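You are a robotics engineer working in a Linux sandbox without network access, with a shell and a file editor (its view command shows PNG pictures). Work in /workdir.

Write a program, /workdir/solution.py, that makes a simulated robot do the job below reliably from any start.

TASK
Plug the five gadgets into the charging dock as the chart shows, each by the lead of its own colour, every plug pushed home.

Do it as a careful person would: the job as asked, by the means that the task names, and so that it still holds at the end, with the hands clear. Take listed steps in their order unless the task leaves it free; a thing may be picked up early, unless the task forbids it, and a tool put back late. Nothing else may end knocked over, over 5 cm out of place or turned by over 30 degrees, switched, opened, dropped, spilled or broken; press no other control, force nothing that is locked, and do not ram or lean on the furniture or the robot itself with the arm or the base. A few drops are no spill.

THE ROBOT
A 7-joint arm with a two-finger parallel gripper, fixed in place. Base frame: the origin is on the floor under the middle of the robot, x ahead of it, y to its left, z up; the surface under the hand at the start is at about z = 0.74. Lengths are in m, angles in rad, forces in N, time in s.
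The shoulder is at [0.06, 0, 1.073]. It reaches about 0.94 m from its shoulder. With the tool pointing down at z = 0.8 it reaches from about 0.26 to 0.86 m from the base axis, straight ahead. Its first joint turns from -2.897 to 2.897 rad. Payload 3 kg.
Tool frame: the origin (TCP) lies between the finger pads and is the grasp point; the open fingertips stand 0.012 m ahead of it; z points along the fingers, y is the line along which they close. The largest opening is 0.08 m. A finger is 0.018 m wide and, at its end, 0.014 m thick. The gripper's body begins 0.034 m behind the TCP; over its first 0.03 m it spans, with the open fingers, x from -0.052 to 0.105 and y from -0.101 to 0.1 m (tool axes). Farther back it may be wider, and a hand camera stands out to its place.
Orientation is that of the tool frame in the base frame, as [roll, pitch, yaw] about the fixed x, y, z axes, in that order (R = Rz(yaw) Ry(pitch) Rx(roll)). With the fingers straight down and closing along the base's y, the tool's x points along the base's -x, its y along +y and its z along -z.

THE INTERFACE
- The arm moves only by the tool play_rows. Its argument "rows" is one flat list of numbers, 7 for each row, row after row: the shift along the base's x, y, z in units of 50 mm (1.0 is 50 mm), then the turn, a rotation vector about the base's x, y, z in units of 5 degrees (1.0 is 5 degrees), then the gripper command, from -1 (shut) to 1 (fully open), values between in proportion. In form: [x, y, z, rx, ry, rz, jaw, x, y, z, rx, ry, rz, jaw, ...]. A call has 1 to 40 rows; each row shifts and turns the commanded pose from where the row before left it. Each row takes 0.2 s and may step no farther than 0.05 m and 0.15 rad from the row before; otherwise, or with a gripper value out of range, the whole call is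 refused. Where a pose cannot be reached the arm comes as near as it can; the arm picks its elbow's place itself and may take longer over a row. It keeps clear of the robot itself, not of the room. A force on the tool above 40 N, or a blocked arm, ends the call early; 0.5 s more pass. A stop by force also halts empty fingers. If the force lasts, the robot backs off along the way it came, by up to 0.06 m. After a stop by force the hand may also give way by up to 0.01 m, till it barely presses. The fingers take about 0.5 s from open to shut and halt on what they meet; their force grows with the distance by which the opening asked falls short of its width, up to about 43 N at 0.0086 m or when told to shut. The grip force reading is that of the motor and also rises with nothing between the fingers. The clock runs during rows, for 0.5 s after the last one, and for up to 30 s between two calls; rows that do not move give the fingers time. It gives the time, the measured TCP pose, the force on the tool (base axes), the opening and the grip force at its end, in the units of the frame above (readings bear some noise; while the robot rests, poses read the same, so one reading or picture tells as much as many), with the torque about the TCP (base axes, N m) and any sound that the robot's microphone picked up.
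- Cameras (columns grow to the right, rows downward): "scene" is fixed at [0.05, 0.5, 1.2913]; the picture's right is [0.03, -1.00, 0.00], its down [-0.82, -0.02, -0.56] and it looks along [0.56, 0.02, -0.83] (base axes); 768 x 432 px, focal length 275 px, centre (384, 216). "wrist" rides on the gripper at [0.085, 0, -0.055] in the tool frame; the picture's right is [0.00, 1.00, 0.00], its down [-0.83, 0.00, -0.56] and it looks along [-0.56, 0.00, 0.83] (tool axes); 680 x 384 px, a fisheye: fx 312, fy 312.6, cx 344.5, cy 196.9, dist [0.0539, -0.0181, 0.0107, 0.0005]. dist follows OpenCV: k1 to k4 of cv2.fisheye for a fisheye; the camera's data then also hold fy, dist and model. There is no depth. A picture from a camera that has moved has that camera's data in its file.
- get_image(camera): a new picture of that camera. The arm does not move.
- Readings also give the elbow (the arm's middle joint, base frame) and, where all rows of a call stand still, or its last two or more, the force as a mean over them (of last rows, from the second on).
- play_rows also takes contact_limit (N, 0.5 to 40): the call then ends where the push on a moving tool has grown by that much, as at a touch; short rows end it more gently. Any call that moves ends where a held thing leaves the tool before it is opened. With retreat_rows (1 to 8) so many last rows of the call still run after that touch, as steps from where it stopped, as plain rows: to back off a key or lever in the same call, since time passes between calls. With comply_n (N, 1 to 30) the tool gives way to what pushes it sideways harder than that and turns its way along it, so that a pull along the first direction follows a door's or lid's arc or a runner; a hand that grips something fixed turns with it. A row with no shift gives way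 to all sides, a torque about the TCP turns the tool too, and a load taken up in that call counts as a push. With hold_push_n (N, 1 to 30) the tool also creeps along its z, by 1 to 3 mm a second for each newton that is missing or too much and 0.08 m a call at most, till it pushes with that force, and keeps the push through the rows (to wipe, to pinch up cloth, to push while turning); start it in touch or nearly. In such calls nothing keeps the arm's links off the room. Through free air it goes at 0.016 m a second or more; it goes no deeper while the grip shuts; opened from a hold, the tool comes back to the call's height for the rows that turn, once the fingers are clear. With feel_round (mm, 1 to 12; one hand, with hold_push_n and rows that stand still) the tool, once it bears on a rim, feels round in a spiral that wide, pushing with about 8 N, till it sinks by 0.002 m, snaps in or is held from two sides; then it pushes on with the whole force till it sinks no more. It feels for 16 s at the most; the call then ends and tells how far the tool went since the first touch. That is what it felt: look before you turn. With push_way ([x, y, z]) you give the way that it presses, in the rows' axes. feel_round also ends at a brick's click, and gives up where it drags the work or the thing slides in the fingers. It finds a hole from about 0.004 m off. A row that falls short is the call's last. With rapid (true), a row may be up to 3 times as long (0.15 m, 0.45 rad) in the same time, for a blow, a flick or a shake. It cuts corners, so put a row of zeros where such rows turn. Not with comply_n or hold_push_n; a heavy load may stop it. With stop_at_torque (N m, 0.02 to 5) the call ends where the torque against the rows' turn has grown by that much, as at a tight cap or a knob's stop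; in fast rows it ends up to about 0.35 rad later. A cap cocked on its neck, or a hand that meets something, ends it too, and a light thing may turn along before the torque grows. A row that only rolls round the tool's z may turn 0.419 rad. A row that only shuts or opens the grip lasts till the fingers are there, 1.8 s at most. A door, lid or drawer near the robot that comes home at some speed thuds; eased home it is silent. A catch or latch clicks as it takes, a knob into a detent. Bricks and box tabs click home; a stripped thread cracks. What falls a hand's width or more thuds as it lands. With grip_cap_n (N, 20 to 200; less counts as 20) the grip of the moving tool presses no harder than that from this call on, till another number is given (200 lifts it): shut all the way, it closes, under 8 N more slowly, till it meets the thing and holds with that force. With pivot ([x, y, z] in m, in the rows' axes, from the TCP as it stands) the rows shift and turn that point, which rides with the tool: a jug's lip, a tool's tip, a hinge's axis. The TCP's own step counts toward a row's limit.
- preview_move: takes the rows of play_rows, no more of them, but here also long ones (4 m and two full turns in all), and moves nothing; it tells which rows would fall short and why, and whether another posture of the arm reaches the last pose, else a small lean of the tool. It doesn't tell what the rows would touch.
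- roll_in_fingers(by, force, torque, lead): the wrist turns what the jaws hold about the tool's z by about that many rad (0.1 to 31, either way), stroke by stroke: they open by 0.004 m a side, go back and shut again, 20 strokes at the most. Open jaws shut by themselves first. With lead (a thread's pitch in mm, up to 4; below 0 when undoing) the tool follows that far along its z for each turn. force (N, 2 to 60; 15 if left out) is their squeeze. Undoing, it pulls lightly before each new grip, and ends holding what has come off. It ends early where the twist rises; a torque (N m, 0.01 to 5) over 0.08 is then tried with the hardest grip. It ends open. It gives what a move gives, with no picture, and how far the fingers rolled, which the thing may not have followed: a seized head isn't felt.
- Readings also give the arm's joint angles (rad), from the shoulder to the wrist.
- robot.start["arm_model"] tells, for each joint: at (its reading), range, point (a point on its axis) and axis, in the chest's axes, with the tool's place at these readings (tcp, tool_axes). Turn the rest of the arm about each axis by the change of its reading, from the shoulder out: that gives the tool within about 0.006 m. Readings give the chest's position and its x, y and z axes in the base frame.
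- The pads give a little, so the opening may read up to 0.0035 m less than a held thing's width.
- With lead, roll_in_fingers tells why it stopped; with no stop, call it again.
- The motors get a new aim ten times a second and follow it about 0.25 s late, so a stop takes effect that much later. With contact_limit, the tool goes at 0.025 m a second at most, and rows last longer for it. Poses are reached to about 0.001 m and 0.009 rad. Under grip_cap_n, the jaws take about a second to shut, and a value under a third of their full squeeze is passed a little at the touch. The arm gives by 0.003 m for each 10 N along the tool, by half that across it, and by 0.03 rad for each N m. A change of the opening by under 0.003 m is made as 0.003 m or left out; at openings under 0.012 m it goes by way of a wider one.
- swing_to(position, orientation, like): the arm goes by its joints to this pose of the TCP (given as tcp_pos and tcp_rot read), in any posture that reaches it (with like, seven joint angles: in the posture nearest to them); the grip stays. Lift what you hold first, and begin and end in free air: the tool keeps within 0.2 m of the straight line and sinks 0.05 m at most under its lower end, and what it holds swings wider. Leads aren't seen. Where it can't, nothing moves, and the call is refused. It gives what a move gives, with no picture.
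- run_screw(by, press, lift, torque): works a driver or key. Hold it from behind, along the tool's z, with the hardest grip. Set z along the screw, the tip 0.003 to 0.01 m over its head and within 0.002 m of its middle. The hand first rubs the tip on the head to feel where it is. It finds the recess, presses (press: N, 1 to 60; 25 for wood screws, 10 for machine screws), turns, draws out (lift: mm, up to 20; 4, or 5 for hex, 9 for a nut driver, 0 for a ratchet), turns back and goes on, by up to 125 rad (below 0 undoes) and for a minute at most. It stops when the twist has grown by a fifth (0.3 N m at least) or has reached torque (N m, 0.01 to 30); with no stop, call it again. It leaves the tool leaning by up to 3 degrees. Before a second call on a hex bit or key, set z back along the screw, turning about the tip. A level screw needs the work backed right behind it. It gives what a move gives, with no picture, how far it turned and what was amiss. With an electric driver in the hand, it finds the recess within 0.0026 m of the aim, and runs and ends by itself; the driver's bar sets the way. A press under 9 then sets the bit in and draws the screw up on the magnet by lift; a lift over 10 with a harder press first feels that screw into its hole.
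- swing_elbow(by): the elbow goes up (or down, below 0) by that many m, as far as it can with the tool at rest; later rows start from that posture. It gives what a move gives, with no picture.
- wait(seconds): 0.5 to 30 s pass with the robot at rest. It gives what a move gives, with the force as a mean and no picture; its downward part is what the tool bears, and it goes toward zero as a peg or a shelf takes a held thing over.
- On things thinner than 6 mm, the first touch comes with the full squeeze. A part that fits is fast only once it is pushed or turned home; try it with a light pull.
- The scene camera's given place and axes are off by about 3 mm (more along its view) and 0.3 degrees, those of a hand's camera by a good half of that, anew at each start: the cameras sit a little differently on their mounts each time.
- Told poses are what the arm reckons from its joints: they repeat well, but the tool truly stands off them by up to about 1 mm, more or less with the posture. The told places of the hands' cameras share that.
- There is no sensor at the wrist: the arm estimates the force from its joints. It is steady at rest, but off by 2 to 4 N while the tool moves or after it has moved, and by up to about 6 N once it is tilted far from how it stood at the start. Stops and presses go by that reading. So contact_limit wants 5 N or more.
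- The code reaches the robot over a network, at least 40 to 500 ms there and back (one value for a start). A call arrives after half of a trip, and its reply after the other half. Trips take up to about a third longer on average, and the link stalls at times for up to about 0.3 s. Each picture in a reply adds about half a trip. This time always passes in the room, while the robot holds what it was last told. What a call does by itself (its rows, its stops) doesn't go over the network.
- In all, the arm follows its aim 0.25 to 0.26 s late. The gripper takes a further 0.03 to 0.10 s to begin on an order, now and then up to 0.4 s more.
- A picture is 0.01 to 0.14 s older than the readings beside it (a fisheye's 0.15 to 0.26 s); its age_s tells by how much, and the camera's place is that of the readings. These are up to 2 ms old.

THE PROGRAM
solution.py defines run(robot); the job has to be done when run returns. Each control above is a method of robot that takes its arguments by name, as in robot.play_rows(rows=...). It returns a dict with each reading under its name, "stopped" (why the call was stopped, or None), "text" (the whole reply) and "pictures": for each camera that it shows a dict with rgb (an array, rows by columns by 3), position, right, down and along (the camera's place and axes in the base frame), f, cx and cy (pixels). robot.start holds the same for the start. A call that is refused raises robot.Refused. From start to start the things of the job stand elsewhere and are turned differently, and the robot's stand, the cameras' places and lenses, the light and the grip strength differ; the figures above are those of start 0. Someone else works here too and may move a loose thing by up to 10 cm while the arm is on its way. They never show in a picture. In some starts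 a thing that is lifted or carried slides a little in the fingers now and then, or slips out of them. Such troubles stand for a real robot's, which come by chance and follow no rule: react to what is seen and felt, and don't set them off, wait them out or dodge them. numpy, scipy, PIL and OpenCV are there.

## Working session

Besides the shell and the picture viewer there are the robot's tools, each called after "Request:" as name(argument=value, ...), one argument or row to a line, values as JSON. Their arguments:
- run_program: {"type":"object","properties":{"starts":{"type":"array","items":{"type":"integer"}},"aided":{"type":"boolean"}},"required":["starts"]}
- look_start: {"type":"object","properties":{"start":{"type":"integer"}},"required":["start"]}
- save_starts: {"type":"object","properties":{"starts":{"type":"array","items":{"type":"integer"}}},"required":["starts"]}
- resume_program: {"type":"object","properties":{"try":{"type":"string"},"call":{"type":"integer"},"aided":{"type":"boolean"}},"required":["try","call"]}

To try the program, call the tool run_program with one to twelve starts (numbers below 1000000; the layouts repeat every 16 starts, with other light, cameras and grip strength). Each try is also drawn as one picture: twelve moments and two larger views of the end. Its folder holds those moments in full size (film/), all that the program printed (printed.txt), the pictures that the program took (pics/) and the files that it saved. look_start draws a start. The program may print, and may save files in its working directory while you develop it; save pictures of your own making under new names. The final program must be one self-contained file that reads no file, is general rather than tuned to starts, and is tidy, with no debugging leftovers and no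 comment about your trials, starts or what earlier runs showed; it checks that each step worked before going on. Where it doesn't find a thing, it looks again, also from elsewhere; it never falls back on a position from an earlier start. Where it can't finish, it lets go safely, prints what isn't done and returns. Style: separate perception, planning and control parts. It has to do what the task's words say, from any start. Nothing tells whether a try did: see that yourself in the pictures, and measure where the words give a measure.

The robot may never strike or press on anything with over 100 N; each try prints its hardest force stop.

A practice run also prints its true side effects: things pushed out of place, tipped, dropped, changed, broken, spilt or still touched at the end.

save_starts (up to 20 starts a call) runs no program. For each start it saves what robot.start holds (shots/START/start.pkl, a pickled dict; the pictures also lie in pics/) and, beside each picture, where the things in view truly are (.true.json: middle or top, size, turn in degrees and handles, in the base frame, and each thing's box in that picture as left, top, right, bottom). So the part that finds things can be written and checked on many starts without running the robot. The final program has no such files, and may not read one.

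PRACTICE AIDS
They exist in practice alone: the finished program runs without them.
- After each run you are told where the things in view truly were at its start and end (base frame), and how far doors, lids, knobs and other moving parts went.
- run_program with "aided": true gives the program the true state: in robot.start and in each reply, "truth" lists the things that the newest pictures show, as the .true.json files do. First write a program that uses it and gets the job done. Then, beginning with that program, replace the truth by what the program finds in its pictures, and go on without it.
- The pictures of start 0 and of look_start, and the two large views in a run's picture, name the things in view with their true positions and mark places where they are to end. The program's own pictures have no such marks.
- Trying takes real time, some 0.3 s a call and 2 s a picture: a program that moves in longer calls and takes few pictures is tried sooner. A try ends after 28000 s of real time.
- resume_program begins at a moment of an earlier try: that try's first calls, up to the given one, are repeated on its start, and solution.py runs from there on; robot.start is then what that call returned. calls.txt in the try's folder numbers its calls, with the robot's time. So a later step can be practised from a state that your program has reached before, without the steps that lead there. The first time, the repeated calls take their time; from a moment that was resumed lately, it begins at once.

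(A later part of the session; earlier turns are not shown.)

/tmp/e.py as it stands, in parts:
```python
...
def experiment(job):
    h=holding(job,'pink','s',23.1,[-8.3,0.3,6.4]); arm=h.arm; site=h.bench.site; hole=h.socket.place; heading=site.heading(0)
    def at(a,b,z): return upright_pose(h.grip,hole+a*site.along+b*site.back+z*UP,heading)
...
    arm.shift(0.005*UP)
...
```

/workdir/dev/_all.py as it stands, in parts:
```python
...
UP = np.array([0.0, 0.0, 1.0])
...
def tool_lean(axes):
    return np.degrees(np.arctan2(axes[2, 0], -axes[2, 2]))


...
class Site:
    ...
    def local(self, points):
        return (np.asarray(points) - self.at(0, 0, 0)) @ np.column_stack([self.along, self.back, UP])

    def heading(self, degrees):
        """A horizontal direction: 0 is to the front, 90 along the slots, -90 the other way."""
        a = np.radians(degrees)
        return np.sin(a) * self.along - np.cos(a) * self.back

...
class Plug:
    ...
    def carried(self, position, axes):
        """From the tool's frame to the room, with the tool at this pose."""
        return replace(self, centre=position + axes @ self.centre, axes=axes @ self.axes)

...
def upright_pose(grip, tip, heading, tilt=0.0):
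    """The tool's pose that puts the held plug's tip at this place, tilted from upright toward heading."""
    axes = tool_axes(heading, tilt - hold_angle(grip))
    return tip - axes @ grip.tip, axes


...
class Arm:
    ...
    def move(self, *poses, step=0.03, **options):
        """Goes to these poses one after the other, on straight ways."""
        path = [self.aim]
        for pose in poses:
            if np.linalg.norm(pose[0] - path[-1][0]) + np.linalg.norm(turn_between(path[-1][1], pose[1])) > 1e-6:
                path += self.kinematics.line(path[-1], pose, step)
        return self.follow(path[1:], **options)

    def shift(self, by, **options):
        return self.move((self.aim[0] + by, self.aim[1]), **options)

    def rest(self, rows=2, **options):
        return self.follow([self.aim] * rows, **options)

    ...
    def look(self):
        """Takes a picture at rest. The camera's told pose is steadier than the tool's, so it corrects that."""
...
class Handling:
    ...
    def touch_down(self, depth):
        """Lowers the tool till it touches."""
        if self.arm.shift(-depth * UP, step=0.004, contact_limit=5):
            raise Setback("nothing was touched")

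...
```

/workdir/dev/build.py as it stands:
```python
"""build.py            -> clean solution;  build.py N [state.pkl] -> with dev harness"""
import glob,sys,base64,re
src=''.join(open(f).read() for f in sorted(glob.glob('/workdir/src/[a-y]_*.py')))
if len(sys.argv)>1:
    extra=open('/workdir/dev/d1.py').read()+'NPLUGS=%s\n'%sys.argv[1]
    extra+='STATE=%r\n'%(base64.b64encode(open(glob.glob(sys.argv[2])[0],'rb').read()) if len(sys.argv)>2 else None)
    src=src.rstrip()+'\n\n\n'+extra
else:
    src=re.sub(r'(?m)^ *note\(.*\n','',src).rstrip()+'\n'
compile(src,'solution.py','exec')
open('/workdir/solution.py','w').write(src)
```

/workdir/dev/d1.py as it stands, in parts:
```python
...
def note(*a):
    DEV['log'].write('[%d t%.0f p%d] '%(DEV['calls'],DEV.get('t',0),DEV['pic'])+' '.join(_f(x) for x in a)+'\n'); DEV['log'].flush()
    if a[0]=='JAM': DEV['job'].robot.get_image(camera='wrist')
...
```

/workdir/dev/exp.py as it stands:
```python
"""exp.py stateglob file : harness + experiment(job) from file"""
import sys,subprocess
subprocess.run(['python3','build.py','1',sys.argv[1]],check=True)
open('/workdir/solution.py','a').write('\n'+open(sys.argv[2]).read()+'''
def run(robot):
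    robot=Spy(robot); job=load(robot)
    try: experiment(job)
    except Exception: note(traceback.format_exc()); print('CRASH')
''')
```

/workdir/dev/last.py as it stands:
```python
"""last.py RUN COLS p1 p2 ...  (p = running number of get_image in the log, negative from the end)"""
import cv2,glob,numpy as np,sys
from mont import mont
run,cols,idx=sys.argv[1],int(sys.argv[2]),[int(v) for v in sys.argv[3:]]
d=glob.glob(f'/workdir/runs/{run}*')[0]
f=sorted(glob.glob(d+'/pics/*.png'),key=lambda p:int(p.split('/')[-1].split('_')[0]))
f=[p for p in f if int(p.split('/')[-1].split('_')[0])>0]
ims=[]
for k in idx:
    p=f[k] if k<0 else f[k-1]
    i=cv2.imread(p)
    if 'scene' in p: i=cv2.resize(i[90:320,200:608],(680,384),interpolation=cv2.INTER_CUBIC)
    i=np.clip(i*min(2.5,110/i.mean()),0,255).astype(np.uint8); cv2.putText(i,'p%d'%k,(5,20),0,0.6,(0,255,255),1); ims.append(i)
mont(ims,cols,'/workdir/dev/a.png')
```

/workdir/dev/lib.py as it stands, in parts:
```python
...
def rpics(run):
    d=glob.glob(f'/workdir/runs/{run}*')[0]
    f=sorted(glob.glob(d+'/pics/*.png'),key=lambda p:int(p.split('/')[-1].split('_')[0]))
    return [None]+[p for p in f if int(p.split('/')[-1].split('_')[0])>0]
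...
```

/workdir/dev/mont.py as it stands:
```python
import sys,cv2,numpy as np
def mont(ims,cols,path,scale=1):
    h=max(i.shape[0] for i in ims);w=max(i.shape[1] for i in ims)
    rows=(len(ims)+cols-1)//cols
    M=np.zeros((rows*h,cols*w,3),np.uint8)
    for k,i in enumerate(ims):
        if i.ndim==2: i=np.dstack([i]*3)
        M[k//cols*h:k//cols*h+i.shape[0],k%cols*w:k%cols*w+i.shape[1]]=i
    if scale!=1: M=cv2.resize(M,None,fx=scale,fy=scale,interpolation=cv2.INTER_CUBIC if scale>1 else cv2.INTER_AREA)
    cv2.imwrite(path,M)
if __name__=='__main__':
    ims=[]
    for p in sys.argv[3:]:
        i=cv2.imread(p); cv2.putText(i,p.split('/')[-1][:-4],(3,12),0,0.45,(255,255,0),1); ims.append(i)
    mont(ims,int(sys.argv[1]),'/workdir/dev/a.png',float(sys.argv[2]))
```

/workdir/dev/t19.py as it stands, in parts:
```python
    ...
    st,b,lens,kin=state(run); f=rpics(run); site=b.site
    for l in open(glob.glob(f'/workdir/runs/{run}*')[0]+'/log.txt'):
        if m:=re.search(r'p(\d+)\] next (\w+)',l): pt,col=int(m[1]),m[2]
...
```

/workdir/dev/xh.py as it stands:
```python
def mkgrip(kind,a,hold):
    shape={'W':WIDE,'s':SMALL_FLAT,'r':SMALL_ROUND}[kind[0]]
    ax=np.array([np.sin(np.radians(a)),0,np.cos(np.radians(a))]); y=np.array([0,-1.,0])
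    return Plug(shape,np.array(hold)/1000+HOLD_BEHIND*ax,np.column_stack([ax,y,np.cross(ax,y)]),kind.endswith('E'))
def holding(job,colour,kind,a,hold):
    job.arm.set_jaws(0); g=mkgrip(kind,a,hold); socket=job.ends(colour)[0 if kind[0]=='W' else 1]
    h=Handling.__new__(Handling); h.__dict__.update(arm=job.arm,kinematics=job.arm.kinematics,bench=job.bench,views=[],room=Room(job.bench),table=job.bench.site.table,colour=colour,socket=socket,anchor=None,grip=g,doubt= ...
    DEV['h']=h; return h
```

Request:
resume_program(
  try="040_start18",
  call=279,
  aided=true,
)

```text
start 18: the program ran to its end; ended at 474 s after 17 calls; force stops 0; side effects: dock lead pink b is still touched; picture: runs/041_start18/film.png
truly, at the start (base frame, m): red lead middle [0.147, 0.75, 0.742]; wide red plug middle [0.255, 0.706, 0.744], turned 85.0 degrees; small red plug middle [0.263, 0.748, 0.745], turned -20.0 degrees; green lead middle [0.502, 0.354, 0.743]; wide green plug middle [0.386, 0.343, 0.744], turned -107.0 degrees; small green plug middle [0.392, 0.384, 0.744], turned -119.0 degrees; blue lead middle [0.217, 0.598, 0.743]; wide blue plug middle [0.274, 0.498, 0.744], turned 91.0 degrees; small blue plug middle [0.306, 0.527, 0.744], turned -55.0 degrees; pink lead middle [0.132, 0.63, 0.742]; wide pink plug middle [0.194, 0.532, 0.744], turned 36.0 degrees; small pink plug middle [0.224, 0.561, 0.744], turned -47.0 degrees; yellow lead middle [0.523, 0.333, 0.744]; wide yellow plug middle [0.467, 0.435, 0.745], turned -69.0 degrees; small yellow plug middle [0.502, 0.444, 0.745], turned -70.0 degrees; mooncake middle [0.674, 0.2, 0.753], turned -45.0 degrees
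truly, at the end (base frame, m): red lead middle [0.147, 0.75, 0.742]; wide red plug middle [0.255, 0.706, 0.744], turned 85.0 degrees; small red plug middle [0.263, 0.748, 0.745], turned -20.0 degrees; green lead middle [0.502, 0.354, 0.743]; wide green plug middle [0.386, 0.343, 0.744], turned -107.0 degrees; small green plug middle [0.392, 0.384, 0.744], turned -119.0 degrees; blue lead middle [0.34, 0.64, 0.782]; wide blue plug middle [0.402, 0.572, 0.785], turned 47.0 degrees; small blue plug middle [0.296, 0.541, 0.746], turned -175.0 degrees; pink lead middle [0.459, 0.605, 0.85]; wide pink plug middle [0.451, 0.524, 0.785], turned 46.0 degrees; small pink plug middle [0.513, 0.572, 0.859], turned -134.0 degrees; yellow lead middle [0.523, 0.333, 0.744]; wide yellow plug middle [0.467, 0.435, 0.745], turned -69.0 degrees; small yellow plug middle [0.502, 0.444, 0.745], turned -70.0 degrees; hand warmer middle [0.513, 0.572, 0.797], turned -45.0 degrees
```

```bash
cd /workdir/dev; cat ../runs/041*/log.txt | cut -c1-400; cat > zoom.py <<'E'
"""zoom.py RUN COLS p... : enlarged crops round the fingertips"""
import cv2,glob,numpy as np,sys
from mont import mont
run,cols,idx=sys.argv[1],int(sys.argv[2]),[int(v) for v in sys.argv[3:]]
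d=glob.glob(f'/workdir/runs/{run}*')[0]
f=sorted(glob.glob(d+'/pics/*.png'),key=lambda p:int(p.split('/')[-1].split('_')[0]))
f=[p for p in f if int(p.split('/')[-1].split('_')[0])>0]
ims=[]
for k in idx:
    i=cv2.imread(f[k] if k<0 else f[k-1])[215:325,300:392]
    i=cv2.resize(np.clip(i*min(3,110/i.mean()),0,255).astype(np.uint8),None,fx=5,fy=5,interpolation=cv2.INTER_CUBIC); cv2.putText(i,'p%d'%k,(5,20),0,0.6,(0,255,255),1); ims.append(i)
mont(ims,cols,'/workdir/dev/a.png')
E
python3 zoom.py 041 4 -4 -3 -2 -1
```

```text
[248 t463 p2]    truth hold~ [-5.3  0.5 14.2] site [ 77.7  83.8 124.9] tilt 3 yaw -135.00 lean -23.32 foot [0.846, 0.885]
[248 t463 p2] behind [-0.3  5.  -0.4] [ 0.8 -0.2  0.5] 11.3mm
[252 t466 p3]    truth hold~ [-6.5  0.4 13.6] site [ 77.7  79.6 126.9] tilt 0 yaw -135.00 lean -22.80 foot [0.847, 0.886]
[252 t466 p3] over [ 0.1 -0.7  0.8] [ 1.1  0.4 -0.2] 11.3mm
[255 t468 p4]    truth hold~ [-6.1  0.1 13.7] site [ 77.7  79.6 124.9] tilt 0 yaw -135.00 lean -23.09 foot [0.845, 0.884]
[255 t468 p4] on [-0.1 -0.  -1.2] [ 1.1 -0.2  0.3] 11.3mm
[256 t473 p4] STOP stopped in row 5: it sank and bears again, or is held from two sides; the commanded pose is now the  [-0.4, 0.7, -0.7]
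[256 t473 p4] felt [ 0.3 -0.7 -7.3] [-0.4  0.7 -0.7] 11.3mm
[256 t473 p4] time: 473.0
tcp_pos: [0.5059, 0.5635, 0.8687]
tcp_rot: [3.14, 0.426, -2.342]
wrist_force: [-0.4, 0.7, -0.7]
mean force: [-0.36, -0.3, 8.05]
ft_torque: [0.05, -0.22, -0.1]
gripper_width: 0.0113
grasp_force: 45.0
joint angles: [0.96, 0.642, -0.063, 1.848, -0.042, 0.229, 0.157]
elbow: [0.2109, 0.206, 1.2769]
joints allow a turn about the tool's z of: [2.618, -4.538]
the tool went since the first touch: [-0.0005, -0.0011, -0.0054]
chest position: [-0.0, -0.0001, 1.0731]
chest axes: [[1.0, 0.0, 0.0], [0.0, 1.0, 0.0], [0.0, 0.0, 1.0]]
heard: snap
stopped in row 5: it sank and bears again, or is held from two sides; the commanded pose is now the measured one
[258 t474 p5]    truth hold~ [-5.8  0.6 13.4] site [ 77.7  78.2 118.9] tilt 1 yaw -134.00 lean -24.47 foot [0.839, 0.878]
```

View /workdir/dev/a.png

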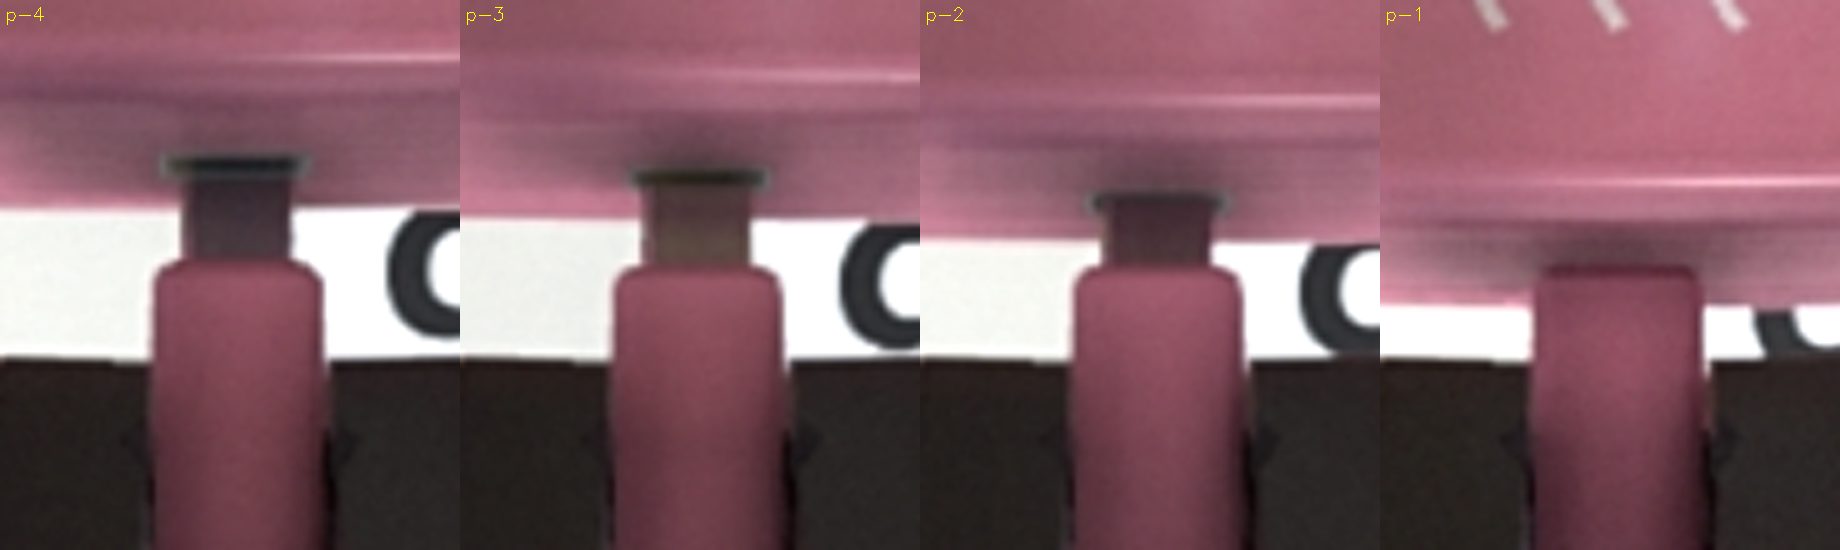

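```bash
cd /workdir/dev; cat xh.py - > /tmp/e.py <<'E'
def experiment(job):
    h=holding(job,'pink','s',23.1,[-8.3,0.3,6.4]); arm=h.arm; site=h.bench.site; hole=h.socket.place; heading=site.heading(0)
    def at(a,b,z): return upright_pose(h.grip,hole+a*site.along+b*site.back+z*UP,heading)
    def rep(t): note(t,site.local(h.grip.carried(*arm.pose).tip)-site.local(hole),arm.force,arm.opening,tool_lean(arm.axes))
    arm.shift(0.005*UP)
    for a,b in ((0,0.002),(0,-0.002),(0.0018,0),(-0.0015,0.0015),(0.0025,-0.0025)):
        arm.move(at(a,b,0.004),step=0.005); h.touch_down(0.01); rep('on %s %s'%(a,b))
        arm.rest(5,hold_push_n=8,feel_round=4,push_way=[0,0,-1]); rep('felt'); note([l for l in arm.text.split('\n') if 'went' in l or 'heard' in l or 'mean' in l]); arm.aim=arm.pose; arm.look()
        if arm.snaps: break
        arm.shift(0.008*UP,step=0.003); arm.look()
E
python3 exp.py '/workdir/runs/040_start18/state241.pkl' /tmp/e.py
```

```text
(no output)
```

Request:
resume_program(
  try="040_start18",
  call=279,
  aided=true,
)

```text
start 18: the program ran to its end; ended at 523 s after 29 calls; force stops 0; side effects: dock lead pink b is still touched; picture: runs/042_start18/film.png
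truly, at the start (base frame, m): red lead middle [0.147, 0.75, 0.742]; wide red plug middle [0.255, 0.706, 0.744], turned 85.0 degrees; small red plug middle [0.263, 0.748, 0.745], turned -20.0 degrees; green lead middle [0.502, 0.354, 0.743]; wide green plug middle [0.386, 0.343, 0.744], turned -107.0 degrees; small green plug middle [0.392, 0.384, 0.744], turned -119.0 degrees; blue lead middle [0.217, 0.598, 0.743]; wide blue plug middle [0.274, 0.498, 0.744], turned 91.0 degrees; small blue plug middle [0.306, 0.527, 0.744], turned -55.0 degrees; pink lead middle [0.132, 0.63, 0.742]; wide pink plug middle [0.194, 0.532, 0.744], turned 36.0 degrees; small pink plug middle [0.224, 0.561, 0.744], turned -47.0 degrees; yellow lead middle [0.523, 0.333, 0.744]; wide yellow plug middle [0.467, 0.435, 0.745], turned -69.0 degrees; small yellow plug middle [0.502, 0.444, 0.745], turned -70.0 degrees; mooncake middle [0.674, 0.2, 0.753], turned -45.0 degrees
truly, at the end (base frame, m): red lead middle [0.147, 0.75, 0.742]; wide red plug middle [0.255, 0.706, 0.744], turned 85.0 degrees; small red plug middle [0.263, 0.748, 0.745], turned -20.0 degrees; green lead middle [0.502, 0.354, 0.743]; wide green plug middle [0.386, 0.343, 0.744], turned -107.0 degrees; small green plug middle [0.392, 0.384, 0.744], turned -119.0 degrees; blue lead middle [0.34, 0.64, 0.782]; wide blue plug middle [0.402, 0.572, 0.785], turned 47.0 degrees; small blue plug middle [0.296, 0.541, 0.746], turned -175.0 degrees; pink lead middle [0.459, 0.605, 0.85]; wide pink plug middle [0.451, 0.524, 0.785], turned 46.0 degrees; small pink plug middle [0.513, 0.576, 0.863], turned -134.0 degrees; yellow lead middle [0.523, 0.333, 0.744]; wide yellow plug middle [0.467, 0.435, 0.745], turned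 -69.0 degrees; small yellow plug middle [0.502, 0.444, 0.745], turned -70.0 degrees; hand warmer middle [0.514, 0.574, 0.798], turned -45.0 degrees
CRASH
```

```bash
cd /workdir/dev; cat ../runs/042*/log.txt | cut -c1-200
```

```text
[246 t462 p1] on 0 0.002 [-0.5  1.8 -0.6] [ 0.  -1.4  1.9] 11.3mm -23.09
[247 t479 p1] felt [-0.2  5.2 -4.3] [ 1.2 -2.3  6.8] 11.3mm -23.20
[247 t479 p1] ['mean force: [0.52, -1.03, 7.82]', 'the tool went since the first touch: [0.0028, 0.0021, -0.0031]']
[249 t480 p2]    truth hold~ [-5.1  0.2 13.2] site [ 77.7  83.8 121.9] tilt 8 yaw -135.00 lean -23.20 foot [0.842, 0.882]
[252 t482 p3]    truth hold~ [-4.5  0.9 13. ] site [ 76.3  83.8 125.9] tilt 8 yaw -135.00 lean -23.20 foot [0.846, 0.886]
[254 t485 p3] on 0 -0.002 [-0.9 -1.2 -2.3] [ 0.8  0.2 -2.7] 11.3mm -22.69
[255 t502 p3] felt [ 3.   1.  -4.6] [-1.1  3.5  8. ] 11.3mm -23.49
[255 t502 p3] ['mean force: [1.01, -0.49, 7.73]', 'the tool went since the first touch: [0.0037, -0.0017, -0.0015]']
[257 t503 p4]    truth hold~ [-5.8  0.7 12.1] site [ 80.5  79.6 122.9] tilt 4 yaw -135.00 lean -23.49 foot [0.843, 0.882]
[260 t505 p5]    truth hold~ [-5.7  0.1 13.1] site [ 81.2  78.9 122.9] tilt 4 yaw -135.00 lean -22.92 foot [0.844, 0.883]
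[262 t507 p5] on 0.0018 0 [ 3.8 -0.1 -2.9] [-0.8  0.2  1.7] 11.3mm -22.75
[263 t518 p5] STOP stopped in row 5: it sank and bears again, or is held from two sides; the commanded pose is now the  [0.5, -0.8, 0.6]
[263 t518 p5] felt [-3.1 -1.5 -4.6] [ 0.5 -0.8  0.6] 11.3mm -22.69
[263 t518 p5] ['mean force: [-0.82, 2.09, 7.79]', 'the tool went since the first touch: [-0.0057, 0.0039, -0.0014]']
[265 t519 p6]    truth hold~ [-5.8  0.2 12.2] site [ 74.1  77.5 122.9] tilt 2 yaw -134.00 lean -22.81 foot [0.844, 0.883]
[268 t521 p7]    truth hold~ [-6.3  1.  12.6] site [ 73.4  78.2 130.9] tilt 1 yaw -134.00 lean -22.69 foot [0.851, 0.89]
[270 t523 p7] Traceback (most recent call last):
  File "solution.py", line 1920, in run
    try: experiment(job)
         ~~~~~~~~~~^^^^^
  File "solution.py", line 1913, in experiment
    arm.move(at(a,b,0.004),step=0.005); h.touch_down(0.01); rep('on %s %s'%(a,b))
                                        ~~~~~~~~~~~~^^^^^^
  File "solution.py", line 1353, in touch_down
    raise Setback("nothing was touched")
<run_path>.Setback: nothing was touched
```

```bash
cd /workdir/dev; cat > st2.py <<'E'
import re,sys,glob,numpy as np
np.set_printoptions(precision=1,suppress=True,linewidth=200)
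rows={}
for f in sorted(glob.glob('/workdir/runs/%s*/log.txt'%sys.argv[1])):
    tr=None;n=0
    for l in open(f):
        if 'next' in l: n=0
        if m:=re.search(r'truth hold~ \[(.*?)\].*tilt (\d+) yaw \S+ lean (\S+)',l):
            tr=(np.array([float(x) for x in m[1].split()]),int(m[2]),float(m[3]) if 'mm' not in m[3] else 0)
        if m:=re.search(r'\] (grip|pivoted) (\w+) a=(\S+) .*hold\[(.*?)\] tip\[(.*?)\]',l):
            kind=m[1] if 'hole' not in l else 'final'; n+=kind=='pivoted'
            if n>1 or not tr: continue
            a=float(m[3]); hold,tip=(np.array([float(x) for x in m[k].split()]) for k in (4,5))
            ta=tr[1]-tr[2] if kind!='final' else min((tr[1]-tr[2],-tr[1]-tr[2]),key=lambda t:abs(t-a-3))
            if abs(ta-a)>12: continue
            ax=np.array([np.sin(np.radians(ta)),0,np.cos(np.radians(ta))]); half={'W':23,'s':19.5,'r':21}[m[2][0]]; L=np.linalg.norm(tip-hold)
            tt=tr[0]+half*ax; d=tt-tip; nrm=np.array([ax[2],0,-ax[0]]); dh=tt-L*ax-hold
            rows.setdefault((m[2][0],kind),[]).append([ta-a,d@nrm,d@ax,d[1],dh@nrm])
for k in sorted(rows): r=np.array(rows[k]); print(k,len(r),'dangle,tip across,along,y,hold across: mean',r.mean(0),'sd',r.std(0))
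E
python3 st2.py 040; grep -h pivoted ../runs/040*/log.txt | head -30 | cut -c1-140
```

```text
('W', 'final') 17 dangle,tip across,along,y,hold across: mean [ 2.9  0.6 -0.4 -0.7 -1.1] sd [1.2 0.9 0.4 0.8 1. ]
('W', 'grip') 18 dangle,tip across,along,y,hold across: mean [ 0.   0.8 -0.1 -0.1  0.7] sd [0.5 0.3 0.7 0.6 0.1]
('W', 'pivoted') 17 dangle,tip across,along,y,hold across: mean [ 2.5  0.8 -0.  -0.  -0.6] sd [1.3 0.5 0.5 0.8 0.6]
('r', 'final') 2 dangle,tip across,along,y,hold across: mean [ 3.6 -2.5  0.1 -0.4 -4.5] sd [2.5 1.3 0.6 0.9 0. ]
('r', 'grip') 2 dangle,tip across,along,y,hold across: mean [ 2.9 -2.6 -0.4 -0.4 -4.1] sd [2.9 0.9 0.2 1.2 0.6]
('s', 'final') 7 dangle,tip across,along,y,hold across: mean [ 5.4  0.8  0.1 -0.3 -1.9] sd [1.5 0.9 0.3 0.7 1.1]
('s', 'grip') 16 dangle,tip across,along,y,hold across: mean [ 1.7  0.2  0.1 -0.2 -0.6] sd [3.3 1.3 0.5 0.6 1. ]
('s', 'pivoted') 14 dangle,tip across,along,y,hold across: mean [ 4.1  0.9  0.  -0.3 -1.1] sd [3.3 0.9 0.8 0.9 1.2]
[51 t88 p11] pivoted W a=22.8 yaw=-0.1 hold[-6.4 -0.3  7.2] tip[ 6.7 -0.4 38.3] m0.00 15.1mm [-0.2 -0.6 -1.4  0.4]
[122 t207 p26] pivoted W a=22.0 yaw=-0.2 hold[-7.1 -0.  10.8] tip[ 5.6 -0.2 42.1] m0.00 14.7mm [-0.2 -0.5 -1.1  0.3]
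[204 t337 p35] pivoted W a=24.5 yaw=-0.1 hold[-5.5 -0.1  8. ] tip[ 8.5 -0.1 38.7] m0.00 15.1mm [-0.1 -0.4 -0.9  0.3]
[264 t434 p44] pivoted s a=19.0 yaw=0.4 hold[-4.3 -0.   7.5] tip[ 4.8  0.1 33.8] m0.00 11.3mm [-0.  -0.3 -0.4 -0.3]
[389 t664 p70] pivoted W a=22.8 yaw=-0.4 hold[-5.7 -0.2  8.2] tip[ 7.4 -0.4 39.3] m0.00 15.1mm [-0.2 -0.6 -1.2  0.1]
[465 t798 p82] pivoted s a=18.4 yaw=0.3 hold[-7.9 -0.2  4.9] tip[ 0.8 -0.1 31.2] m0.00 11.5mm [ 0.  -0.2 -0.4  0.1]
[478 t815 p83] pivoted s a=25.0 yaw=0.3 hold[-8.3 -0.1  4.5] tip[ 3.4  0.  29.6] m0.00 11.3mm [ 42.9  70.5  70.1 144.1]
[668 t1216 p124] pivoted s a=23.1 yaw=-0.2 hold[-4.4  0.   8.3] tip[ 6.4 -0.  33.8] m0.00 13.2mm [-0.2 -0.6 -1.  -0.1]
[682 t1235 p125] pivoted s a=13.7 yaw=-0.2 hold[-3.4 -0.5  8.1] tip[ 3.2 -0.6 35. ] m0.00 13.2mm [-0.4 -1.1 -1.7  0.6]
[697 t1256 p126] pivoted sE a=45.2 yaw=-0.2 hold[-6.1 -0.2  3. ] tip[13.6 -0.3 22.6] m0.00 7.3mm [ 0.  -0.3 -1.1  1.8]
[711 t1277 p127] pivoted sE a=42.0 yaw=-0.2 hold[-6.  -0.2  2.5] tip[12.6 -0.3 23.1] m0.00 7.3mm [ 0.1  0.4 -0.3  2.9]
[724 t1298 p128] pivoted sE a=41.2 yaw=-0.2 hold[-6.  -0.2  2.3] tip[12.3 -0.3 23.2] m0.00 7.3mm [0.1 0.6 0.  3.3]
[966 t1719 p188] pivoted s a=23.5 yaw=-0.2 hold[-6.1 -0.3  9.3] tip[ 4.9 -0.4 34.8] m0.00 11.1mm [-0.1 -0.2 -0.6  0.6]
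[61 t108 p12] pivoted W a=27.7 yaw=0.1 hold[-7.8  0.3  7. ] tip[ 7.9  0.4 36.9] m0.00 14.8mm [-0.1 -0.3 -1.   1. ]
[175 t291 p35] pivoted W a=23.0 yaw=0.3 hold[-6.4  0.3  6.4] tip[ 6.8  0.5 37.5] m0.00 14.8mm [-0.1 -0.4 -0.9  0.2]
[274 t440 p53] pivoted s a=23.0 yaw=0.1 hold[-8.3  0.3  6.5] tip[ 2.5  0.4 32. ] m0.00 11.3mm [-0.1 -0.5 -1.1  0.1]
[367 t586 p62] pivoted W a=24.8 yaw=-0.0 hold[-6.6  0.4  6.9] tip[ 7.5  0.4 37.5] m0.00 14.8mm [-0.2 -0.7 -1.6  0. ]
[539 t899 p92] pivoted W a=21.9 yaw=0.0 hold[-6.4  0.3  7.3] tip[ 6.2  0.3 38.6] m0.00 14.8mm [  73.1  -30.3 -110.5   34.7]
[736 t1212 p133] pivoted W a=24.1 yaw=0.0 hold[-7.8  0.3  5.7] tip[ 6.   0.3 36.5] m0.00 14.8mm [-0.1 -0.4 -1.1  0.3]
[786 t1291 p140] pivoted s a=31.2 yaw=0.0 hold[-6.9  0.2  7.1] tip[ 7.5  0.2 30.8] m0.00 11.3mm [-0.  -0.2 -0.9  1.3]
[867 t1459 p155] pivoted s a=18.1 yaw=0.1 hold[-6.5  0.4  7.3] tip[ 2.1  0.4 33.6] m0.00 11.3mm [-0.1 -0.6 -1.3  0.3]
[1025 t1710 p190] pivoted sE a=29.0 yaw=0.2 hold[-4.   0.1  7.2] tip[ 9.4  0.2 31.4] m0.00 7.0mm [-0.  -0.2 -0.6  0.4]
[51 t85 p11] pivoted W a=25.7 yaw=-0.1 hold[-6.5 -0.2  7.9] tip[ 8.2 -0.3 38.3] m0.00 15.1mm [-0.1 -0.3 -0.7  0.2]
[166 t263 p35] pivoted W a=25.3 yaw=0.1 hold[-8.  -0.1  7.6] tip[ 6.4 -0.  38.1] m0.00 15.1mm [ 0.  -0.1 -0.3  0.5]
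[307 t494 p68] pivoted W a=25.8 yaw=-0.1 hold[-5.9 -0.   8.1] tip[ 8.8 -0.1 38.5] m0.00 15.1mm [-0.  -0.2 -0.5  0.3]
[440 t708 p94] pivoted s a=22.6 yaw=-0.2 hold[-6.9  0.   8.3] tip[ 3.7 -0.1 33.9] m0.00 11.5mm [0.1 0.1 0.1 0.4]
[455 t727 p95] pivoted s a=15.2 yaw=-0.2 hold[-7.6  0.   7.1] tip[-0.3 -0.1 33.9] m0.00 11.5mm [0.1 0.3 0.2 0.3]
[469 t745 p96] pivoted s a=29.2 yaw=-0.2 hold[-7.5  0.   6.6] tip[ 6.1 -0.1 30.9] m0.00 11.5mm [-0.1 -0.2 -0.3  0.2]
[483 t763 p97] pivoted s a=25.4 yaw=-0.2 hold[-7.8 -0.   5.9] tip[ 4.1 -0.1 30.9] m0.00 11.5mm [ 0.1  0.1 -0.   0.5]
[498 t782 p98] pivoted s a=17.5 yaw=-0.2 hold[-7.8  0.   5.5] tip[ 0.5 -0.1 32. ] m0.00 11.5mm [-0.1 -0.2 -0.3  0. ]
```

```bash
cd /workdir; grep -h -e STOP -e SHORT runs/040*/log.txt | cut -c1-330; sed -n '/p73\] next/,/p77\] next/p;/p116\] next/,/p120\] next/p' runs/040_start17/log.txt | cut -c1-200; sed -n '414,421p;626,634p' runs/040_start17/calls.txt; cd dev; python3 last.py 040_start17 3 73 74 75 86 87 88 117 118 119
```

```text
[419 t725 p73] STOP stopped in row 8: the force on the tool passed its limit at 40 N (the readings are from after the st [1.7, -0.4, -1.2]
[632 t1159 p116] STOP stopped in row 10: the force on the tool changed by as much as was asked; the commanded pose now lie [0.3, -0.2, 2.7]
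[900 t1617 p173] SHORT ["out of reach, approached as far as the arm can: row 12 (row 12: the arm would meet the robot's body; short by 0.003 m and 0.122 rad)"] [2.224, 0.698, -0.757, 2.162, 0.316, 0.716, 2.068]
[903 t1618 p175] SHORT ["out of reach, approached as far as the arm can: row 2 (row 2: the arm would meet the robot's body; short by 0.004 m and 0.0 rad)"] [2.225, 0.691, -0.763, 2.164, 0.312, 0.721, 2.068]
[926 t1659 p180] SHORT ["out of reach, approached as far as the arm can: row 11 (row 11: the arm would meet the robot's body; short by 0.004 m and 0.122 rad)"] [2.215, 0.782, -0.728, 1.981, 0.372, 0.806, 2.075]
[929 t1661 p182] SHORT ["out of reach, approached as far as the arm can: row 2 (row 2: the arm would meet the robot's body; short by 0.004 m and 0.0 rad)"] [2.217, 0.773, -0.731, 1.984, 0.368, 0.81, 2.077]
[402 t658 p66] STOP stopped in row 9: the force on the tool changed by as much as was asked; the commanded pose now lies [-0.2, 0.7, 0.3]
[1195 t2008 p235] STOP stopped in row 3: the force on the tool passed its limit at 46 N (the readings are from after the st [-2.3, 1.5, 0.8]
[1195 t2008 p235] SHORT ['out of reach, approached as far as the arm can: row 3 (row 3: joint 7 at its end (1 is at the shoulder); short by 0.0 m and 0.105 rad)'] [0.187, 1.229, 0.991, 1.984, -1.18, 0.518, -3.641]
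[1201 t2015 p237] SHORT ['out of reach, approached as far as the arm can: row 2 (row 2: joint 2, 7 at its end (1 is at the shoulder); short by 0.007 m and 0.087 rad)'] [0.007, 1.728, 1.796, 1.96, -1.421, 1.468, -3.649]
[543 t882 p98] STOP stopped in row 10: the force on the tool changed by as much as was asked; the commanded pose now lie [2.7, 1.4, 3.3]
[1147 t1839 p209] STOP stopped in row 11: the force on the tool passed its limit at 40 N (the readings are from after the s [2.6, 1.0, -0.7]
[414 t702 p73] next yellow s [134.2  29.2   4.1] hd-151 p1 m0.12
[414 t702 p73] tow [152.6 -10.5  13.3] [ 140. -170.   16.] 19
[418 t716 p73] cord 1.9mm
[419 t725 p73] STOP stopped in row 8: the force on the tool passed its limit at 40 N (the readings are from after the st [1.7, -0.4, -1.2]
[419 t725 p73] SETBACK the plug had to be drawn out into the open first
[430 t737 p77] next yellow s [ 161.6 -112.2    4. ] hd150 p-1 m0.13
[626 t1102 p116] next red r [-162.8   14.5    5. ] hd77 p0 m0.15
[626 t1102 p116] tow [-0.4  0.   0. ] [ 0.3 -0.2  0. ] 22
[630 t1123 p116] cord 1.3mm
[632 t1159 p116] STOP stopped in row 10: the force on the tool changed by as much as was asked; the commanded pose now lie [0.3, -0.2, 2.7]
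[632 t1159 p116] SETBACK the plug had to be drawn out into the open first
[644 t1176 p120] next green s [  59.7 -175.8    4. ] hd-52 p0 m0.07
414 702.2 s get_image
415 711.2 s play_rows
416 712.7 s play_rows
417 714.6 s play_rows
418 716.1 s play_rows
419 725.0 s play_rows
420 725.2 s get_image
421 725.5 s get_image
626 1102.4 s get_image
627 1118.3 s play_rows
628 1119.8 s play_rows
629 1121.7 s play_rows
630 1123.2 s play_rows
631 1150.6 s play_rows
632 1159.4 s play_rows
633 1159.6 s get_image
634 1159.9 s get_image
```

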